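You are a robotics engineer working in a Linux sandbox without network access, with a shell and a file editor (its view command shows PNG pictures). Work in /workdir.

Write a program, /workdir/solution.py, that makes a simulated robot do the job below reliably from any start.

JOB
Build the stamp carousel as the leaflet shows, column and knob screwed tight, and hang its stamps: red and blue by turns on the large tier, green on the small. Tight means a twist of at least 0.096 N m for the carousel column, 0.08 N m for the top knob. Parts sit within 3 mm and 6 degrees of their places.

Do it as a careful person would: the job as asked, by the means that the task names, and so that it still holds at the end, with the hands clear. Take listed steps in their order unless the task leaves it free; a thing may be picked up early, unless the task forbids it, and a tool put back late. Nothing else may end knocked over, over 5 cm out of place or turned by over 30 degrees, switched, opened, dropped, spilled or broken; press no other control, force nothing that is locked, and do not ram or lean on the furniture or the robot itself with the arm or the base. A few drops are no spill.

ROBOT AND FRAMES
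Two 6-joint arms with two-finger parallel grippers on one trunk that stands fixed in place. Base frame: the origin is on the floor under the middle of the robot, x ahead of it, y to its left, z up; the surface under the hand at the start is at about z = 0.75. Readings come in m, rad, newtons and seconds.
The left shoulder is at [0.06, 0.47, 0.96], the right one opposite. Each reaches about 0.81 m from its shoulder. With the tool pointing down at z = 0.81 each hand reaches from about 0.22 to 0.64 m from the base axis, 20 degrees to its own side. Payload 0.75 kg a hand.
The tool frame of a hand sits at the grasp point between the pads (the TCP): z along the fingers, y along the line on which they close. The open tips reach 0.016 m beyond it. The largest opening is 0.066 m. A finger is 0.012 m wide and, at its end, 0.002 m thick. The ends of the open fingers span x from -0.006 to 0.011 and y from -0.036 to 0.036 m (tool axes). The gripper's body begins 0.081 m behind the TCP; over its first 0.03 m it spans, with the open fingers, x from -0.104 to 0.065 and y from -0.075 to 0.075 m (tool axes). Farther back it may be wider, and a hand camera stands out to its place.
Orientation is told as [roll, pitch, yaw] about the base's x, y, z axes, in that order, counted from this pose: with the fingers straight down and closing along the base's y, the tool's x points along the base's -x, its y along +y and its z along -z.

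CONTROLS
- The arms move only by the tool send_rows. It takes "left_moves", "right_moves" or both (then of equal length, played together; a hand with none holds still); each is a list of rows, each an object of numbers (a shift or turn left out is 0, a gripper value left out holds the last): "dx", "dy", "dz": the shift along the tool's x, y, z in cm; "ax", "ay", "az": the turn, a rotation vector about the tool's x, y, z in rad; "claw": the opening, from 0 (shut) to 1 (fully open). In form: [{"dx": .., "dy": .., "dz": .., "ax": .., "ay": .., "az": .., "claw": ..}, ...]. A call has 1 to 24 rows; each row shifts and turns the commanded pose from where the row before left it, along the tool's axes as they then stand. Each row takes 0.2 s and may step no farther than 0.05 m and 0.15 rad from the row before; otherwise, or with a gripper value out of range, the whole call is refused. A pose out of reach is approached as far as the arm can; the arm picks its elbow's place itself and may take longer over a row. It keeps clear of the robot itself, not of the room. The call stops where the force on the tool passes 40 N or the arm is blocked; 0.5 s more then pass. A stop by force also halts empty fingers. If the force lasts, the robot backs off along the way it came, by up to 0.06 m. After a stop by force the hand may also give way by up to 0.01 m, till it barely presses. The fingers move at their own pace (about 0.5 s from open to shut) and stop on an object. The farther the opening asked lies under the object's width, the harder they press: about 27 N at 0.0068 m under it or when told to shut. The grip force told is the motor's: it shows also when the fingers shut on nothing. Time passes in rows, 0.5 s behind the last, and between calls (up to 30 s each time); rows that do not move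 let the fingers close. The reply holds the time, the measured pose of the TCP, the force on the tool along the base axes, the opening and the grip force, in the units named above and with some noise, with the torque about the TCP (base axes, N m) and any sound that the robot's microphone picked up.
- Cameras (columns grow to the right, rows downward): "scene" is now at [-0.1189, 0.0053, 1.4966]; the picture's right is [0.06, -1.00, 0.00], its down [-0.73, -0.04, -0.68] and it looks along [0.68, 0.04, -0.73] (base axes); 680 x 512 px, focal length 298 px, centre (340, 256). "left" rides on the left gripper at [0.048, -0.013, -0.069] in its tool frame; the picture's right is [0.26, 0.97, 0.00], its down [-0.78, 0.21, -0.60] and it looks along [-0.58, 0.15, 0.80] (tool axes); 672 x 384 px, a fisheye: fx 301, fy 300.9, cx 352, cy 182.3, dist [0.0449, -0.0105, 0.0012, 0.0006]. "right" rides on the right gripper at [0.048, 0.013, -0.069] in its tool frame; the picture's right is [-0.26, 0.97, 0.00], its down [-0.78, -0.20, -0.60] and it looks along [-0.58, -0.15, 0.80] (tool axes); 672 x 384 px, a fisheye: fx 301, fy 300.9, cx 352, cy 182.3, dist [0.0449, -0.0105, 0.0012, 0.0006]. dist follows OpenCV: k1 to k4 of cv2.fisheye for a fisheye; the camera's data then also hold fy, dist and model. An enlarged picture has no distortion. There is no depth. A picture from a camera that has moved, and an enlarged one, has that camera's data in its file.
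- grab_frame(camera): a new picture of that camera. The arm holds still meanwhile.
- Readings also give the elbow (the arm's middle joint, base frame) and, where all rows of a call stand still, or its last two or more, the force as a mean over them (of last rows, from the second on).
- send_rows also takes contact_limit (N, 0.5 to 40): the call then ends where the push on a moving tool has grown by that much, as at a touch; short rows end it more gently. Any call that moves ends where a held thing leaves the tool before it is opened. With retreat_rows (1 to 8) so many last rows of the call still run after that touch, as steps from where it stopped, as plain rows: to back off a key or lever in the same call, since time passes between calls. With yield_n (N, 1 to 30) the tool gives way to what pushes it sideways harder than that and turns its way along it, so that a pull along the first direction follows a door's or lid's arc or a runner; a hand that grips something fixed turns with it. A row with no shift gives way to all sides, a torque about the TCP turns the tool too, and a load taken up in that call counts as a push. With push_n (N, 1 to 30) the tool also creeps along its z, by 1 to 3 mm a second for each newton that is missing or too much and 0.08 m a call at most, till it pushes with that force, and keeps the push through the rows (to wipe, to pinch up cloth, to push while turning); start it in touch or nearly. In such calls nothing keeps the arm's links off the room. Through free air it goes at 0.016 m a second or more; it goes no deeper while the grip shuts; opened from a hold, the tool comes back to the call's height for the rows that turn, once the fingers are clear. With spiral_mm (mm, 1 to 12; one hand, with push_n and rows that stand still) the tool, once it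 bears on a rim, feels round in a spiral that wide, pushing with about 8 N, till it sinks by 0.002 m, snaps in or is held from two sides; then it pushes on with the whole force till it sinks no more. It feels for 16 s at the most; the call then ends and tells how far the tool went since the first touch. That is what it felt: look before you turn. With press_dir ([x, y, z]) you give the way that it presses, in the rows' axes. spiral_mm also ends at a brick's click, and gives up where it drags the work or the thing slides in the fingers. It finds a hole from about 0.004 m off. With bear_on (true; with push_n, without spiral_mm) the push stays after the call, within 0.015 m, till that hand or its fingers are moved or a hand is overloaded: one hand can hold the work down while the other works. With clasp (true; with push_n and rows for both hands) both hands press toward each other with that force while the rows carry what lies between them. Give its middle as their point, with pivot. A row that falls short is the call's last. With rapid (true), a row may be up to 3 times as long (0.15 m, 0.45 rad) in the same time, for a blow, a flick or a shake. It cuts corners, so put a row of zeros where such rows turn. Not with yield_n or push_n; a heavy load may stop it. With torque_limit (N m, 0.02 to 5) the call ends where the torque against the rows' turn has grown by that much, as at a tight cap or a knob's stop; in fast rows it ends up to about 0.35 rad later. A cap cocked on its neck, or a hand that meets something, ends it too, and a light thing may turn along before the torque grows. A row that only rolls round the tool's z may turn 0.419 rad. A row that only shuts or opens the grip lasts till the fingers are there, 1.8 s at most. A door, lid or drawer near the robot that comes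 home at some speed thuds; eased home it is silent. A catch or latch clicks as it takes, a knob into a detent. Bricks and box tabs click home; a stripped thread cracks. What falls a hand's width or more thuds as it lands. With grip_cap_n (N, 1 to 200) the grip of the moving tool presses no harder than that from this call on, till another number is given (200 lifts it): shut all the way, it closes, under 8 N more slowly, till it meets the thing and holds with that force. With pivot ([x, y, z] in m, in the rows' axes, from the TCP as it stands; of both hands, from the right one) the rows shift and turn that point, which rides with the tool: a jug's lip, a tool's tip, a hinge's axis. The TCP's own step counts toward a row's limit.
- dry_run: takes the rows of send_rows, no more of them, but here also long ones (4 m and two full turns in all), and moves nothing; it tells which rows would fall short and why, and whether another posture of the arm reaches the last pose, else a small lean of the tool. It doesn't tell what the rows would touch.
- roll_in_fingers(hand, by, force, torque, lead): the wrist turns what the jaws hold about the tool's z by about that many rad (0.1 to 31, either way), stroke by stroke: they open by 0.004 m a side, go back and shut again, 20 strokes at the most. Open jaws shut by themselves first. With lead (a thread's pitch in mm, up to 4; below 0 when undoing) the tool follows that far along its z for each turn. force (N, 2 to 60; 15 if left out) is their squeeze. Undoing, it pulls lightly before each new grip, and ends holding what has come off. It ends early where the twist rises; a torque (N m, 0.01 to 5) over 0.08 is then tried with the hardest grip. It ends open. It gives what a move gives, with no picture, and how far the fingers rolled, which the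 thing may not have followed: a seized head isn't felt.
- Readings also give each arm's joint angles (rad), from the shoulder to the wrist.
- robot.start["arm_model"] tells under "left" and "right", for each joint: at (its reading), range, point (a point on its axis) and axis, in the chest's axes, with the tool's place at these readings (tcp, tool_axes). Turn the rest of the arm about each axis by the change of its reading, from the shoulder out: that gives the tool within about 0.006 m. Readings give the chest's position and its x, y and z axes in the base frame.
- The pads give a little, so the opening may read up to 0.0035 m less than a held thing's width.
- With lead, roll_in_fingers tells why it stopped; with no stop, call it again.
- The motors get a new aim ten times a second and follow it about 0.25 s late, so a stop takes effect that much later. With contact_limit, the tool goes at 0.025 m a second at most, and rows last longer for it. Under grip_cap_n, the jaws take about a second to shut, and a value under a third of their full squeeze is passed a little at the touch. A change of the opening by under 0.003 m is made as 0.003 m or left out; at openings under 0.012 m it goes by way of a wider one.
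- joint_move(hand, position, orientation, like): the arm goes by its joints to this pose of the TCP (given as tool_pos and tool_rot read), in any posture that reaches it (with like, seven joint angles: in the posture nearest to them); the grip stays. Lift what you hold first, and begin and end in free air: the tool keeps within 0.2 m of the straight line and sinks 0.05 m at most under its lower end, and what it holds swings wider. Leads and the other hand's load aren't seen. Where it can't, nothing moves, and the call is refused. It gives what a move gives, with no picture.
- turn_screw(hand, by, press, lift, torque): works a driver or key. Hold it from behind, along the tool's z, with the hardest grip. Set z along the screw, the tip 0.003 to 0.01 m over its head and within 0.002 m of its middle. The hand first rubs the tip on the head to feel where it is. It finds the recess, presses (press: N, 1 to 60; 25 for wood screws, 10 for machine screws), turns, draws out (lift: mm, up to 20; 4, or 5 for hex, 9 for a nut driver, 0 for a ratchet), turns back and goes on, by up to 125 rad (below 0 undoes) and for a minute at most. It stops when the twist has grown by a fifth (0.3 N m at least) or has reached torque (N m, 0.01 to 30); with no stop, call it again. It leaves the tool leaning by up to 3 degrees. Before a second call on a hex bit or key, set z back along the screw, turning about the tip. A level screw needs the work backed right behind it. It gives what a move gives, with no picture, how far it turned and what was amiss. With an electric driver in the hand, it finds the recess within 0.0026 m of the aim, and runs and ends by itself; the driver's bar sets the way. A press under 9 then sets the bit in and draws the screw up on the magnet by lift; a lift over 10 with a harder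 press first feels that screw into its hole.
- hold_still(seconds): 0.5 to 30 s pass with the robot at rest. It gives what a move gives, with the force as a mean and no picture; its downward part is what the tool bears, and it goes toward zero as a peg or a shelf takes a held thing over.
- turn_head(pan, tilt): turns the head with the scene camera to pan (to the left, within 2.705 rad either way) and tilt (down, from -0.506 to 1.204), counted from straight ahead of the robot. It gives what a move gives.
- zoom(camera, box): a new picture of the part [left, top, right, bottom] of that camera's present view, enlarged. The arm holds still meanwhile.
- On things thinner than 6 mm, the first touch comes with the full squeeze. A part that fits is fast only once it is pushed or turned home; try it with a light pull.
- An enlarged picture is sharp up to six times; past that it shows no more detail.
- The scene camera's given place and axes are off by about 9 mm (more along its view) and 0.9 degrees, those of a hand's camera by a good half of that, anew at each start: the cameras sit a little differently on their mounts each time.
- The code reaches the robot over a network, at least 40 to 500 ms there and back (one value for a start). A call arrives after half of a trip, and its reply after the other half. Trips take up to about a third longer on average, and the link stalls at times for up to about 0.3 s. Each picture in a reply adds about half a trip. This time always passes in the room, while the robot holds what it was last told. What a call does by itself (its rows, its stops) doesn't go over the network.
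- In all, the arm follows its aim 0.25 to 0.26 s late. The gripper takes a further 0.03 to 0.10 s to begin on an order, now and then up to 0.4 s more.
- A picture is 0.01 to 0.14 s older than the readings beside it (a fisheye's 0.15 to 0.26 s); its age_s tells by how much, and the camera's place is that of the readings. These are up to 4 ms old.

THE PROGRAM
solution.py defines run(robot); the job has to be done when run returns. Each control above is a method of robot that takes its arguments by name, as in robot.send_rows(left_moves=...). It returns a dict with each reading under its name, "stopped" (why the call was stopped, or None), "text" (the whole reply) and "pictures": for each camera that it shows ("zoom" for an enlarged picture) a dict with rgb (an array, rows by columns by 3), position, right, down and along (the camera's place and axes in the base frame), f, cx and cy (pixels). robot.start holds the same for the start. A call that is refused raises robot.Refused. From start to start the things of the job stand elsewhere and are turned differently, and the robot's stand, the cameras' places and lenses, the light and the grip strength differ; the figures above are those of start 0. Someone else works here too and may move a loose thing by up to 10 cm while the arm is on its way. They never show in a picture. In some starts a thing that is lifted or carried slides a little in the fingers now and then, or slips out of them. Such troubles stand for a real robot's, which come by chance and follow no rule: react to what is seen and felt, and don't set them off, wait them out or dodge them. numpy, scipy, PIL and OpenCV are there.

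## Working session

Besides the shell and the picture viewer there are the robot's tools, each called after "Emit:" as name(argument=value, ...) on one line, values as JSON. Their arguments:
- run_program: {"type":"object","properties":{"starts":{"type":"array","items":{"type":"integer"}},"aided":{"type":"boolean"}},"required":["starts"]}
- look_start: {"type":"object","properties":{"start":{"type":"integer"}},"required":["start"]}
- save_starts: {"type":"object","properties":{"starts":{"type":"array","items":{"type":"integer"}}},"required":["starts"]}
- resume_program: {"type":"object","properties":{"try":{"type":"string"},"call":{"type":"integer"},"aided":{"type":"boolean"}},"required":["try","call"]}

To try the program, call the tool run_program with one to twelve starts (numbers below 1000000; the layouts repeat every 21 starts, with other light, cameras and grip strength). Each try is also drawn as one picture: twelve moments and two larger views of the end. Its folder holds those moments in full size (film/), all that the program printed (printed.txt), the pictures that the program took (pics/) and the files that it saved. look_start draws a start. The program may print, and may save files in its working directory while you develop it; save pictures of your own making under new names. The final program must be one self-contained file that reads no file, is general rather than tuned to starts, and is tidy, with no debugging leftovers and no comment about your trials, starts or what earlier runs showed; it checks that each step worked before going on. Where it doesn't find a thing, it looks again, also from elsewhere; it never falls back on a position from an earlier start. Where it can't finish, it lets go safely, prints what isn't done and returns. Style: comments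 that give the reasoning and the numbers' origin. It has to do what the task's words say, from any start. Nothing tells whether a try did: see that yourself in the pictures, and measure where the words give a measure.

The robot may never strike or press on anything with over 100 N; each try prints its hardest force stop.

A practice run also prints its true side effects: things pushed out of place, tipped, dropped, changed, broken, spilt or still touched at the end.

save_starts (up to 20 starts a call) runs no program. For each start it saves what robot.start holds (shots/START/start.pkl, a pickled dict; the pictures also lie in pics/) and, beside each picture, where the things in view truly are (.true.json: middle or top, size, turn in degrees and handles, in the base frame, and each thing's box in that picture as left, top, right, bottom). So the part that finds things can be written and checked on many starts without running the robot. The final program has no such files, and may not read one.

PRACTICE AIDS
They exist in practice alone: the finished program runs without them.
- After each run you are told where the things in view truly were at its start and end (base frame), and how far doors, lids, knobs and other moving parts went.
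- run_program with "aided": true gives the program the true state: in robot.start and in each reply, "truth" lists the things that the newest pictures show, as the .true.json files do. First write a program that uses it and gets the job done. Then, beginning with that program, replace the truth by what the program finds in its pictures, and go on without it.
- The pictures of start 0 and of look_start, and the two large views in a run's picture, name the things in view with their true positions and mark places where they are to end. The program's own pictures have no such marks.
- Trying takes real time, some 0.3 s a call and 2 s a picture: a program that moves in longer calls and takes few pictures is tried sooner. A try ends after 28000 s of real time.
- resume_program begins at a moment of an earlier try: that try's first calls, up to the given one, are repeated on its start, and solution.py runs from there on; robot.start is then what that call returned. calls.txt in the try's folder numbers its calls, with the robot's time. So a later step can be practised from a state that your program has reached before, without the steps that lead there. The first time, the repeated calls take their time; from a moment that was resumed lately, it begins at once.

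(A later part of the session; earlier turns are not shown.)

```bash
cd /workdir && cat src/p8_handling.py
```

```text
# --------------------------------------------------------------------------------------
# Handling. A part is held across its axis; the tool's lean against that axis is chosen so that
# it suits both where the part is and where it is going.
# --------------------------------------------------------------------------------------
PAD = np.array([1.5, 0, 11]) * MM       # between the pads, 5 mm behind the fingertips
SPIN = np.pi / 12
SPINS = pose(turn(np.arange(24)[:, None] * EZ * SPIN))
LEANS = np.radians([0, 10, 20, 30, 36, 42, 50, 60, 72, 90, 120, 135, 150, 180,
                    -10, -20, -35, -50, -60, -90, -120, -135, -150])
WIDE, LOOSE_GRIP = 14 * MM, 10 * MM     # what the fingers open by, to take a part and to leave it
AWKWARD = 9.0           # the cost of a plan beyond which the part is rather put elsewhere first
NOWHERE = np.full(3, np.inf)
Plan = namedtuple("Plan", "cost part arm grip")
NO_PLAN = Plan(np.inf, None, None, None)


class Grip(namedtuple("Grip", "lean height width")):
    @property
    def hold(self):
        """The pose in the tool frame of a part that is gripped so."""
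        return pose(tool_axes(0, self.lean).T, PAD) @ pose(t=-self.height * EZ)


def grips_for(kind):
    """The ways to grip a kind of part on its way to its place, the best first."""
    return [Grip(lean, kind.grip, kind.width) for lean in sorted(LEANS, key=lambda a: abs(a - kind.lean))]


def any_grips(kind):
    """These, and those that only serve to move it: a stamp that lies awkwardly has its neck free."""
    necks = [Grip(lean, 33 * MM, 8.4 * MM) for lean in (np.pi / 2, -np.pi / 2)]
    return grips_for(kind) + necks * (kind.shape is STAMP)


def lifted(T, *heights):
    return shifted(T, np.array(heights)[:, None] * EZ)


def nearest_spin(T, goal):
    """The pose with goal's origin and axis that takes the least turning from T."""
    return pose(turn(swing(T[:3, 2], goal[:3, 2])) @ T[:3, :3], goal[:3, 3])


def cheapest(plans):
    return min([NO_PLAN, *plans], key=lambda plan: plan.cost)


class Hands(Bench):
    def __init__(self, robot):
        super().__init__(robot)
        self.busy = None                        # the arm that is out; the other one is parked
        self.tried = []                         # the plans begun since the last success
        self.lost_at = NOWHERE                  # where a part that is missing was last
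        self.mirages = []                       # the kinds and places of finds that proved wrong

    def use(self, arm):
        if self.busy not in (None, arm):
            self.park(self.busy)
        self.busy = arm

    # ---- planning

    @staticmethod
    def strain(arm, runs):
        """For runs of tool poses, a cost that grows toward the ends of the arm's reach, with the
        turning of its wrist and where the fingers don't close level."""
        q = arm.model.angles(runs)
        ease = arm.model.ease(q).min(-1)
        cost = (0.1 / (np.abs(ease) + 0.03) + 0.1 * (q[:, 0, 3] ** 2 + 0.5 * q[:, 0, 5] ** 2)
                + 8 * runs[:, 0, 2, 1] ** 2)
        smooth = np.abs(np.diff(q, axis=1)).max((1, 2), initial=0) < 1
        return np.where((ease > 0.03) & smooth, cost, np.inf)

    def best_run(self, arm, runs, gap, obstacles):
        """The cost and the index of the best of some runs of tool poses."""
        strains = self.strain(arm, runs)
        best = np.inf, 0
        for k in np.argsort(strains):
            if strains[k] + 0.25 >= best[0]:
                break
            room = self.clearance(arm, arm.model.angles(runs[k]), gap, obstacles).min()
            if room > 2 * MM:
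                best = min(best, (strains[k] + 4 * MM / min(room, 0.015), k))
        return best

    def approach(self, arm, part, grip, *but):
        """The cost of gripping a resting part so, and the tool's poses from the grip up to where the
        fingertips are over the part. They keep 2 mm over the ground if 4 mm higher will do."""
        kind, poses = part.kind, part.pose @ SPINS
        if kind.twin_ends and not part.upright:
            poses = np.vstack([poses, poses @ pose(turn(np.pi * EX), 2 * kind.middle)])
        tools = poses @ inv(grip.hold)
        tools = tools[np.abs(tools[:, 2, 1]) < 0.75]
        up = unit(EZ - tools[:, 2:3, 1] * tools[:, :3, 1])
        tips = apply(tools, finger_corners(grip.width + WIDE)[:, 0].reshape(-1, 3))[..., 2].min(1)
        rise = np.clip((ground(part.middle) + 2 * MM - tips) / up[:, 2], 0, 4 * MM)
        over = (part.solid.corners()[..., 2].max() + 0.014 - tips) / up[:, 2]
        runs = shifted(tools[:, None], np.linspace(rise, over, 3, axis=1)[..., None] * up[:, None])
        cost, k = self.best_run(arm, runs, grip.width + WIDE, self.obstacles(part, *but))
        return cost, runs[k]

    def way_in(self, kind, arm, hold):
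        """The cost of bringing a part to its place in this hold, and the tool's poses for it."""
        raise NotImplementedError

    def suits(self, kind):
        """What each arm and grip costs at the place of a kind's next part."""
        usable = grips_for(kind)
        return lru_cache(None)(
            lambda arm, grip: self.way_in(kind, arm, grip.hold)[0] if grip in usable else np.inf)

    def plan(self, part, suits, *but):
        """The best arm and grip for a part. One that has just gone wrong costs more."""
        kind, best = part.kind, NO_PLAN
        for grip in any_grips(kind):
            for arm in self.arms:
                cost = 2 * (grip.lean - kind.lean) ** 2 + 0.5 * self.tried.count((kind, arm, grip))
                cost += suits(arm, grip) if cost < best.cost else np.inf
                cost += self.approach(arm, part, grip, *but)[0] if cost < best.cost else np.inf
                best = cheapest([best, Plan(cost, part, arm, grip)])
        return best

    def free_spots(self, part, shun=NOWHERE):
        """For each way to rest, the part imagined at places on the board that have room for it and
        are 15 cm from a point to shun. Unless it stands, it is turned eight ways at the roomiest four."""
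        spots = np.array([(x, y, 0) for x in range(-95, 111, 20) for y in range(-310, 311, 20)]) * MM
        spots = spots[norm(spots - shun) > 0.15]
        obstacles = Rods.join([self.obstacles(part), CAROUSEL.at(self.stand)])
        room = np.min([self.room(spots + z * EZ, obstacles) for z in (0.005, 0.04, 0.07)], axis=0)
        room -= part.kind.shape.radius + 0.012
        near, roomy = (spots[peaks(np.minimum(room, most) * (1 - norm(spots - part.middle)), spots, 0.06, n)]
                       for most, n in ((0.04, 18), (0.1, 4)))
        return [[Spot(part.kind, pose(t=spot)) for spot in near]] + [
            [Spot(part.kind, pose(t=spot) @ spin @ rest) for spot in roomy for spin in SPINS[::3]]
            for rest in part.kind.rests[1:]]

    def relocate(self, part, limit=np.inf, shun=NOWHERE):
        """Sets a part down where the way on from there costs least, and less than the limit; standing,
        if it can be stood up. Tells whether there was such a place."""
        kind, suits = part.kind, self.suits(part.kind)
        taking = lru_cache(None)(lambda arm, grip: self.approach(arm, part, grip)[0])
        if all(taking(arm, grip) == np.inf for grip in any_grips(kind) for arm in self.arms):
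            return False
        for spots in self.free_spots(part, shun)[:1 if part.upright else None]:
            plans = [self.plan(there, taking, part) for there in spots]
            plans = [plan for plan in plans if plan.cost < np.inf]
            # With no direct way on from any, the first will do: it may be turned over there.
            costs = [min(self.plan(plan.part, suits, part).cost + 0.1 * plan.cost, 99) for plan in plans]
            if min(costs, default=np.inf) < limit:
                plan = plans[np.argmin(costs)]
                there = plan.part  # dev
                note("say", text=f"relocating {kind.name} to {(there.middle * 1e3).round()} tilt {there.pose[2, 2]:.1f} with {plan.arm.name} lean {plan.grip.lean:.2f} at {plan.grip.height * 1e3:.0f} cost {plan.cost:.1f} later {min(costs):.1f}")  # dev
                self.pick(plan._replace(part=part))
                self.set_down(plan.arm, part, [plan.part, *spots])
                return True
        return False

    def in_the_way(self, part):
        """The fewest of its nearest neighbours without which a part could be gripped; the one that
        settles it comes first."""
        near = sorted((other for other in self.loose if other is not part),
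                      key=lambda other: other.solid.distance(part.middle))
        for n in range(min(5, len(near))):
            if self.plan(part, lambda arm, grip: 0, *near[:n + 1]).cost < np.inf:
                return near[n::-1]
        return []

    def prepare(self, kind):
        """A plan for taking the handiest part of a kind to its place. If there is no good one, such
        a part is first put elsewhere, or else one that is in its way."""
        for _ in range(6):
            parts, suits = [part for part in self.loose if part.kind is kind], self.suits(kind)
            if not parts:
                raise Trouble(f"no {kind.name} is to be found")
            plan = cheapest(self.plan(part, suits) for part in parts)
            note("plan", name=kind.name, cost=plan.cost, arm=plan.arm and plan.arm.name, hold=plan.grip and plan.grip.hold)  # dev
            if plan.cost < AWKWARD or not any(self.relocate(part, plan.cost - 2) for part in parts):
                if plan.cost < np.inf:
                    return plan
                if not any(self.relocate(other, shun=part.middle)
                           for part in parts for other in self.in_the_way(part)):
                    self.lose(parts[0], "can't be got at")
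        raise Trouble(f"neither hand gets at the {kind.name}")

    def make_room(self):
        """Moves the small parts that the tiers would put out of easy reach."""
        for part in [part for part in self.loose if part.upright and part.kind.shape.radius < 0.02]:
            suits = self.suits(part.kind)
            now = self.plan(part, suits).cost
            later = self.plan(Spot(part.kind, part.pose), suits, part).cost
            if later > now + 1.5:
                self.relocate(part, min(later - 1, AWKWARD))

    # ---- looking from close by

    def screened(self, view, *but):
        """The view, with the known parts but these as things that hide others."""
        parts = [part for part in self.loose + self.fitted if part not in but]
        view.screens = Rods.join([part.kind.shape.core.at(part.pose) for part in parts])
        return view

    @staticmethod
    def close_up(arm):
        view = arm.look()
        view.fingers = Fingers(arm.tool, arm.gap)
        return view

    def lose(self, part, why):
        """Strikes a part off, so that it is looked for anew."""
        for parts in (self.loose, self.stack):
            if part in parts:
                parts.remove(part)
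        self.lost_at = part.middle
        self.mirages.append((part.kind, part.middle))
        raise Trouble(f"the {part.kind.name} {why}")

    def find_resting(self, part, view):
        """Refits a part that is about where it was."""
        shape = part.kind.shape
        turns = [0.1 * EZ] if shape.period or not part.upright else []
        fit = locate(shape, part.pose, self.screened(view, part),
                     spread([4 * MM * EX, 4 * MM * EY, 0.3 * MM * EZ], turns), part.middle)
        show("resting " + part.kind.name, view, shape, fit)  # dev
        note("resting", name=part.kind.name, was=part.pose, now=fit.pose, score=fit.score, seen=fit.seen)  # dev
        best = fit if evidence(fit) > SURE else best_rest(part.kind, fit, [view])
        if evidence(best) > max(evidence(fit) + 0.08, 0.6):
            show("otherwise " + part.kind.name, view, shape, best)  # dev
            part.pose = best.pose
            raise Rethink(f"the {part.kind.name} rests otherwise than thought")
        if fit.score < SEEN or fit.seen < 0.2 or not part.kind.colours(view, fit.pose):
            self.lose(part, "isn't where it was")
        part.pose = fit.pose

    def find_held(self, arm, part, view, fresh=False):
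        """Measures how a part sits in the fingers. One picture hardly tells its distance, so the
        fit leans on what is likely: freshly gripped, it is at the height where it stood; later it
        can only have slid down or swung about the pads. A free fit has to do clearly better."""
        kind, tool = part.kind, arm.tool
        T, pad, y = tool @ part.grasp, apply(tool, PAD), tool[:3, 1]
        axis, across = T[:3, 2], np.cross(y, T[:3, 2])
        self.screened(view, part)

        def fit(start, aside, along, tilt, swinging):
            turns = [tilt * across, swinging * y] + [0.05 * axis] * (kind.shape.period > 0)
            return locate(kind.shape, start, view,
                          spread([aside * MM * across, 0.5 * MM * y, along * MM * axis], turns), pad)

        likely = fit(T, 1, 0.4, 0.01, 0.03) if fresh else fit(T, 0.2, 2, 0.004, 0.03)
        slides = np.arange(0, max(kind.shape.height - apply(inv(T), pad)[2], 0) + 4 * MM, 12 * MM)
        starts = [shifted(T, -slide * axis) for slide in slides]
        if likely.score < 0.65:                 # it may have swung down, even till it hangs plumb
            plumb = swing(axis, unit(EZ - y[2] * y))
            starts += [moved(T, np.r_[0, 0, 0, share * plumb], pad)
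                       for share in np.linspace(0, 1, int(norm(plumb) / 0.25) + 1)[1:]]
        free = max((fit(start, 1.5, 3, 0.03, 0.08) for start in starts), key=merit)
        best = free if merit(free) > merit(likely) + 0.08 else likely
        show("held " + kind.name, view, kind.shape, best)  # dev
        note("held", name=kind.name + " SLID" * (best is free), was=part.hold, now=inv(tool) @ best.pose, score=best.score, seen=best.seen, other=free.score)  # dev
        if best.score < SEEN or arm.gap < 3 * MM:
            raise Trouble(f"the {kind.name} isn't to be seen in the fingers")
        part.hold, part.pose = inv(tool) @ best.pose, best.pose
        if fresh or best is free:
            part.grasp = part.hold

    # ---- picking and carrying

    def pick(self, plan):
        _, part, arm, grip = plan
        self.use(arm)
        self.tried.append((part.kind, arm, grip))
        run = self.approach(arm, part, grip)[1]
        self.travel(arm, run[-1], self.obstacles(), gap=grip.width + WIDE)
        before = part.pose
        self.find_resting(part, self.close_up(arm))
        if part.upright:
            run = shifted(run, part.pose[:3, 3] - before[:3, 3])
        else:
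            run = part.pose @ inv(before) @ run
            if (run[0] @ grip.hold)[:3, 2] @ part.pose[:3, 2] < 0:
                part.pose = part.pose @ pose(turn(np.pi * EX), 2 * part.kind.middle)
        arm.move(run[-1], run[0])
        arm.settle(run[0])
        self.clasp(arm, part, grip.width)
        part.grip, part.hold = grip, inv(arm.tool) @ part.pose
        part.hold[1, 3] -= apply(part.hold, grip.height * EZ)[1]
        part.grasp = part.hold
        note("gripped", name=part.kind.name, gap=arm.gap, miss=arm.miss(run[0]), hold=part.hold)  # dev
        arm.move(shifted(arm.tool, 0.02 * EZ))
        self.find_held(arm, part, self.close_up(arm), fresh=True)

    def clasp(self, arm, part, width):
        """Shuts the fingers on a part where it is that wide. The pads give by up to 3.5 mm."""
        arm.grip(0)
        if not -5 * MM < arm.gap - width < 3 * MM:
            note("say", text=f"missed with gap {arm.gap * 1e3:.1f}")  # dev
            arm.grip(width + WIDE)
            self.lose(part, "wasn't between the fingers")

    def carry(self, arm, part, tool):
        self.travel(arm, tool, self.obstacles(part), load=part.kind.shape.solid.at(part.hold))
        part.pose = arm.tool @ part.hold

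    @staticmethod
    def let_go(arm, part):
        arm.grip(part.grip.width + LOOSE_GRIP)
        part.pose, part.hold = arm.tool @ part.hold, None

    def set_down(self, arm, part, spots):
        """Puts a held part at the first of these spots that its hold allows."""
        grip = part.grip._replace(lean=np.arctan2(-part.hold[0, 2], -part.hold[2, 2]))
        for there in spots:
            cost, run = self.approach(arm, there, grip, part)
            if cost < np.inf:
                break
        else:
            raise Trouble(f"the {part.kind.name} can't be put down")
        axes = nearest_spin(run[0] @ part.hold, run[0] @ grip.hold)[:3, :3]
        goal = pose(axes, there.middle - axes @ part.kind.middle)
        self.carry(arm, part, shifted(goal, 0.025 * EZ) @ inv(part.hold))
        self.find_held(arm, part, self.close_up(arm))
        goal = nearest_spin(part.pose, goal)
        arm.move(goal @ inv(part.hold))
        self.let_go(arm, part)
        part.pose = goal
        self.withdraw(arm)
```

```bash
cd /workdir && cat src/p9_job.py
```

```text
# --------------------------------------------------------------------------------------
# The carousel's stack. Heights are over the board, from the parts' own sizes.
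# --------------------------------------------------------------------------------------
BOSS, STUD_TIP = 27 * MM, 35 * MM
SHOULDER, ROD_TIP = BOSS + 140.6 * MM, BOSS + COLUMN.height
# The leaflet's steps 2 to 8: each part, the tip that it goes over, and the height of its foot.
Step = namedtuple("Step", "kind tip seat")
STACK = [Step(KINDS["column"], STUD_TIP, BOSS),
         *[Step(KINDS[name], ROD_TIP, seat * MM) for name, seat in (
             ("bush", 60), ("large tier", 70), ("sleeve", 89), ("small tier", 139), ("bush", 156))],
         Step(KINDS["knob"], ROD_TIP, SHOULDER)]
HOVER = 22 * MM         # a part comes in this high over a tip, in case it has slid on the way
ENTRY = 3 * MM          # a part goes this far over a threaded tip before the thread catches
PITCH = {COLUMN: 1.25 * MM, KNOB: 1.0 * MM}     # M8 and M6, by the threads' thickness


class Builder(Hands):
    def on_axis(self, *heights):
        return lifted(self.stand, *heights)

    def stack_up(self, part, height):
        """Takes a loose part to be on the stand now."""
        self.loose.remove(part)
        self.stack.append(part)
        part.pose = nearest_spin(part.pose, self.on_axis(height)[0])

    def move_stand(self, T):
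        T = pose(t=T[:3, 3] * [1, 1, 0])
        for part in self.fitted:
            part.pose = T @ inv(self.stand) @ part.pose
        self.stand = T

    def fit_stand(self, view, doubt, *screens):
        """Fits the base's place, known to within about doubt, by the round pieces on it."""
        rounds, screens = [BASE], list(screens)
        for part in self.fitted:
            for piece in part.kind.shape.pieces:
                if isinstance(piece, Lathe) and part in self.stack:
                    rounds.append(Placed(piece, inv(self.stand) @ part.pose))
                else:
                    screens.append(piece.solid.at(part.pose))
        view.screens = Rods.join(screens)
        fit = locate(Shape(*rounds), self.stand, view,
                     spread([doubt * EX, doubt * EY, 0.5 * MM * EZ]), self.stand[:3, 3])
        show("stack", view, Shape(*rounds), fit)  # dev
        note("stack", now=fit.pose, score=fit.score, seen=fit.seen)  # dev
        return fit

    def sight_stand(self, view, *screens):
        """The base is loose and creeps over the mat, so it is found anew in each close-up. In the
        same picture as a held part, the camera's own error drops out. A held tier hides it."""
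        fit = self.fit_stand(view, 2.5 * MM, *screens)
        if fit.seen > 0.12 and fit.score > SEEN:
            self.move_stand(fit.pose)
        elif fit.seen > 0.3 or fit.seen > 0.12 and fit.score < 0.36:
            raise Trouble("the carousel isn't as it was")

    def sight_seat(self, part, view):
        """Whether a part is where it belongs on the stand. That also tells how it is turned."""
        shape = part.kind.shape
        fit = locate(shape, part.pose, self.screened(view, part),
                     spread([0.5 * MM * EX, 0.5 * MM * EY, 2 * MM * EZ],
                            [shape.period / 4.5 * EZ] * (shape.period > 0)), part.middle)
        show("seated " + part.kind.name, view, shape, fit)  # dev
        note("resting", name=part.kind.name, was=part.pose, now=fit.pose, score=fit.score, seen=fit.seen)  # dev
        seated = fit.score > SEEN and norm((fit.pose - part.pose)[:3, 3]) < 4 * MM
        if seated:
            part.pose = nearest_spin(fit.pose, part.pose)
        return seated

    def check_seat(self, arm, part):
        view = self.close_up(arm)
        self.sight_stand(view)
        if not self.sight_seat(part, view):
            self.lose(part, "isn't on its seat")

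    # ---- putting a part over the stud or the rod

    def descents(self, hold, step, last):
        """Runs of tool poses, one for each way of facing the stand, from hovering to a height."""
        return self.on_axis(*np.linspace(step.tip + HOVER, last, 4)) @ SPINS[:, None] @ inv(hold)

    def way_in(self, kind, arm, hold):
        step = next(step for step in STACK[len(self.stack):] if step.kind is kind)
        own = [part for part in self.loose if part.kind is kind]
        if kind.shape in PITCH:
            return self.stroke(arm, hold, step, self.obstacles(*own))
        # A ring is let go 2 mm early, for the fingertips stand out below a bush.
        runs = self.descents(hold, step, step.seat + 2 * MM)
        cost, k = self.best_run(arm, runs, kind.width + LOOSE_GRIP,
                                self.obstacles(*self.stack[1:][-1:], *own))
        return cost, runs[k]

    def line_up(self, arm, part, tip, start, aside=np.zeros(3)):
        """Brings a held part 4 mm over a tip, by way of the tool pose start; tells the tool's pose."""
        self.carry(arm, part, start)
        for height in (10 * MM, 4 * MM):
            view = self.close_up(arm)
            self.find_held(arm, part, view)
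            self.sight_stand(view, part.solid)
            tool = nearest_spin(part.pose, shifted(self.stand, (tip + height) * EZ + aside)) @ inv(part.hold)
            arm.move(tool)
            arm.trim()
        arm.settle(tool, aside=0.7 * MM)
        return tool

    @staticmethod
    def sink(arm, tool, depth):
        """Lowers the tool from a pose by 4 mm at a time, and tells whether it got down. Where it
        stays behind, the ring has caught on a rim. It then bears on it with a few newtons, and is
        drawn to and fro across the middle, each time another way and farther, till it drops."""
        for drop in np.linspace(0, depth, int(depth / (4 * MM)) + 2)[1:]:
            T = shifted(tool, -drop * EZ)
            arm.move(T)
            for n, reach in enumerate(np.array([1.5, 2.5, 3.5, 4.5, 0]) * MM):
                note("sink", drop=drop, miss=arm.miss(T), radius=reach)  # dev
                if arm.miss(T)[2] > -2.5 * MM:
                    break
                if not reach:
                    return False
                star = [shifted(T, side * reach * heading(a + n / 2))
                        for a in np.arange(3) * 2 * np.pi / 3 for side in (1, -1)]
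                arm.follow((arm.model.angles(np.array([T, *star, T])), SLOW / 5))
        return True

    def thread(self, step):
        """Puts a bush, a tier or the sleeve over the rod and lowers it to its seat."""
        plan = self.prepare(step.kind)
        arm, part = plan.arm, plan.part
        self.pick(plan)
        top = self.line_up(arm, part, step.tip, self.way_in(step.kind, arm, plan.grip.hold)[1][0])
        foot = (top @ part.hold)[2, 3]
        if not self.sink(arm, top, foot - SHOULDER + 8 * MM):
            arm.move(shifted(top, HOVER * EZ))
            raise Trouble(f"the {step.kind.name} doesn't go over the rod")
        arm.move(shifted(top, (step.seat + 2 * MM - foot) * EZ))
        where(arm, part, "lowered")  # dev
        self.let_go(arm, part)
        self.stack_up(part, step.seat)
        self.withdraw(arm)
        self.check_seat(arm, part)

    # ---- screwing

    def stroke(self, arm, hold, step, obstacles):
        """The longest clockwise turn about the stand, up to half a turn, that an arm can make
        with this hold: its cost, the tool's poses down to where it begins, and its angle."""
        runs = self.descents(hold, step, step.seat)
        strains = self.strain(arm, runs)
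        q = arm.model.angles(runs[:, -1])
        for k in np.flatnonzero(strains < np.inf):
            if self.clearance(arm, q[k, None], step.kind.width + LOOSE_GRIP, obstacles)[0] < 2 * MM:
                strains[k] = np.inf
        best = np.inf, None, 0
        for first in np.flatnonzero(strains < np.inf):
            for steps in range(1, 13):
                k = first - steps
                if strains[k] == np.inf or np.abs(q[k] - q[k + 1]).max() > 0.7:
                    break
                cost = 3 / (steps * SPIN) + strains[np.arange(k, first + 1)].max()
                best = min(best, (cost, runs[first], steps * SPIN), key=lambda found: found[0])
        return best

    def sweep(self, arm, start, first, last, pace=FAST, drop=0.0):
        """Turns the tool clockwise about the stand between two angles from the pose start, lowering
        it by drop, and tells the torque about the stand that the arm then reads against that turn."""
        twists = np.linspace(-first * TURN_Z, -last * TURN_Z - drop * SHIFT_Z,
                             int(abs(last - first) / 0.05) + 2)
        poses = np.array([moved(start, twist, self.stand[:3, 3]) for twist in twists])
        reply = arm.follow((arm.model.angles(poses), pace), keep_pushing=last > first)
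        lever = arm.tool[:3, 3] - self.stand[:3, 3]
        return (reply[arm.name + "_ft_torque"] + np.cross(lever, reply[arm.name + "_force"]))[2]

    @staticmethod
    def held_back(arm):
        """Whether a thread keeps the hand from rising. One that has caught gives by about 1 mm to a
        pull of 5 mm, which is some 5 N; a free hand may stay 3 mm behind by friction."""
        down = arm.tool
        for pull, give in ((5 * MM, 1.2 * MM), (9 * MM, 4 * MM)):
            arm.move(shifted(down, pull * EZ))
            note("say", text=f"pulled {pull * 1e3:.0f}: rise {-arm.miss(down)[2] * 1e3:.1f} f {arm.reply[arm.name + '_force']}")  # dev
            if arm.miss(down)[2] > -give:
                arm.move(down)
                return True
        return False

    def catch_thread(self, step):
        """Presses the column or the knob on its thread and gives it the first turn. The command goes
        5 mm deeper than the part can, for heights are known to 2 mm only. The tip's chamfer guides it
        from about 1.3 mm off, so further tries are that far aside, and then twice that."""
        plan = self.prepare(step.kind)
        arm, part = plan.arm, plan.part
        self.pick(plan)
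        _, run, angle = self.way_in(step.kind, arm, plan.grip.hold)
        for n, aside in enumerate(np.array([0, 0, 1, 1, 1, 1, 2, 2, 2]) * 1.3 * MM):
            top = self.line_up(arm, part, step.tip, run[0], aside * heading(2.4 * n))
            down = shifted(top, (step.tip - ENTRY - 2 * MM - (top @ part.hold)[2, 3]) * EZ)
            arm.move(down, pace=SLOW / 3)
            where(arm, part, f"pressed at {(self.stand[:2, 3] * 1e3).round(1)}")  # dev
            self.sweep(arm, down, 0, angle, drop=3 * MM)
            where(arm, part, f"first stroke {angle:.1f}")  # dev
            if self.held_back(arm):
                self.let_go(arm, part)
                self.stack_up(part, step.tip - ENTRY)
                return self.check_seat(arm, part)
            arm.move(shifted(arm.tool, 0.015 * EZ))
        raise Trouble(f"the {step.kind.name} doesn't catch on its thread")

    def turn_down(self, part, step):
        """Screws a part down stroke by stroke. The fingers slip on the column's rod at 0.04 N m, too
        little to be felt, so its turns are counted. On the knob they slip at about 0.19 N m; it is
        tight when two strokes in a row end with 0.1 N m more than the arm's own friction."""
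        kind, obstacles = step.kind, self.obstacles(part)
        holds = [grip.hold for grip in grips_for(kind) if 0 <= grip.lean < 1]
        (cost, run, angle), arm, hold = min(
            ((self.stroke(arm, hold, step, obstacles), arm, hold) for arm in self.arms for hold in holds),
            key=lambda found: found[0][0] + 0.3 * (found[1] is not self.busy))
        if cost == np.inf:
            raise Trouble(f"neither hand can turn the {kind.name}")
        note("say", text=f"turning {kind.name} with {arm.name} lean {np.arctan2(-hold[0, 2], -hold[2, 2]):.2f} angle {angle:.2f} cost {cost:.2f}")  # dev
        self.use(arm)
        arm.grip(min(kind.width + 0.03, OPEN))
        self.travel(arm, run[0], self.obstacles(), gap=min(kind.width + 0.03, OPEN))

        def swing_back():
            self.sight_stand(self.close_up(arm))
            start = nearest_spin(run[-1] @ hold, part.pose) @ inv(hold)
            self.sweep(arm, start, angle, 0)
            return start

        self.sight_stand(self.close_up(arm))
        start = nearest_spin(run[-1] @ hold, part.pose) @ inv(hold)
        arm.move(start)
        idle, torques = [], []
        for _ in range(3 if kind.shape is KNOB else 0):
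            idle.append(self.sweep(arm, start, 0, angle))
            start = swing_back()
        lead = PITCH[kind.shape] * angle / (2 * np.pi)
        strokes = (step.tip - ENTRY - step.seat) / lead * (1.6 if kind.shape is KNOB else 1)
        for n in range(int(strokes) + 1):
            start = swing_back() if n else start
            arm.settle(start)
            self.clasp(arm, part, kind.width)
            torques.append(self.sweep(arm, start, 0, angle))
            note("say", text=f"stroke {n * angle:.1f} torque {torques[-1]:.2f} idle {np.round(idle, 2)} gap {arm.gap * 1e3:.1f} miss {(arm.miss(moved(start, -angle * TURN_Z, self.stand[:3, 3])) * 1e3).round(1)} {arm.reply['text'].split('heard')[1:]}")  # dev
            arm.grip(kind.width + LOOSE_GRIP)
            part.pose[2, 3] = max(part.pose[2, 3] - lead, step.seat)
            if idle and n and min(torques[-2:]) > np.mean(idle) + 0.1:
                part.slack = False
                break
        part.pose[2, 3] = step.seat
        self.check_seat(arm, part)
        self.withdraw(arm)

    def tighten(self, column):
        """Tightens the column by its hexagon, the tool leaning so far that the hand stays clear of
        the rod. It goes by small turns, each of which adds about 0.04 N m, till two in a row read
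        0.17 N m more than the arm's own friction; such a reading is off by 0.06 N m at the most."""
        ticks, gap = np.arange(10) * 0.065, 0.038
        for _ in range(8):
            grips = [column.pose @ spin @ inv(Grip(lean, 22 * MM, 23 * MM).hold)
                     for spin in SPINS[2::4] for lean in (0.74, 0.88)]
            runs = np.array([[T @ pose(t=-0.04 * EZ)]
                             + [moved(T, -angle * TURN_Z, self.stand[:3, 3]) for angle in ticks[::3]]
                             for T in grips])
            for arm in sorted(self.arms, key=lambda arm: arm is not self.busy):
                cost, k = self.best_run(arm, runs, gap, self.obstacles())
                if cost < np.inf:
                    break
            else:
                raise Trouble("neither hand gets at the column's hexagon")
            self.use(arm)
            self.travel(arm, runs[k, 0], self.obstacles(), gap=gap)
            before = column.pose
            self.check_seat(arm, column)
            turned = wrap(bearing(column.pose[:3, 0]) - bearing(before[:3, 0]), COLUMN.period)
            start = moved(runs[k, 1], np.r_[(column.pose - before)[:3, 3], turned * EZ], before[:3, 3])
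            arm.move(start)
            arm.trim()
            idle = [self.sweep(arm, start, a, b, SLOW) for a, b in zip(ticks[::3], ticks[3::3])]
            self.sweep(arm, start, ticks[-1], 0)
            arm.settle(start)
            self.clasp(arm, column, 23 * MM)
            twists = []
            for a, b in zip(ticks, ticks[1:]):
                twists.append(self.sweep(arm, start, a, b, SLOW) - np.mean(idle))
                if len(twists) > 1 and min(twists[-2:]) > 0.17:
                    column.slack = False
                    break
            note("say", text=f"hex gap {arm.gap * 1e3:.1f} idle {np.round(idle, 2)} twists {np.round(twists, 2)}")  # dev
            arm.grip(gap)
            arm.move(arm.tool @ pose(t=-0.04 * EZ))
            self.check_seat(arm, column)
            if not column.slack:
                return

    def build(self):
        """Does the next of the leaflet's steps 2 to 8, or finishes the last."""
        if self.stack and self.stack[-1].slack:
            part = self.stack[-1]
            self.turn_down(part, STACK[len(self.stack) - 1])
            if part.kind.shape is COLUMN:
                self.tighten(part)
            if part.slack:
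                raise Trouble(f"the {part.kind.name} doesn't come tight")
        else:
            step = STACK[len(self.stack)]
            if step.kind.shape in (COLUMN, LARGE_TIER):
                self.make_room()
            (self.catch_thread if step.kind.shape in PITCH else self.thread)(step)
        peek(self, 0.02, 0.19, 0.07)  # dev
```

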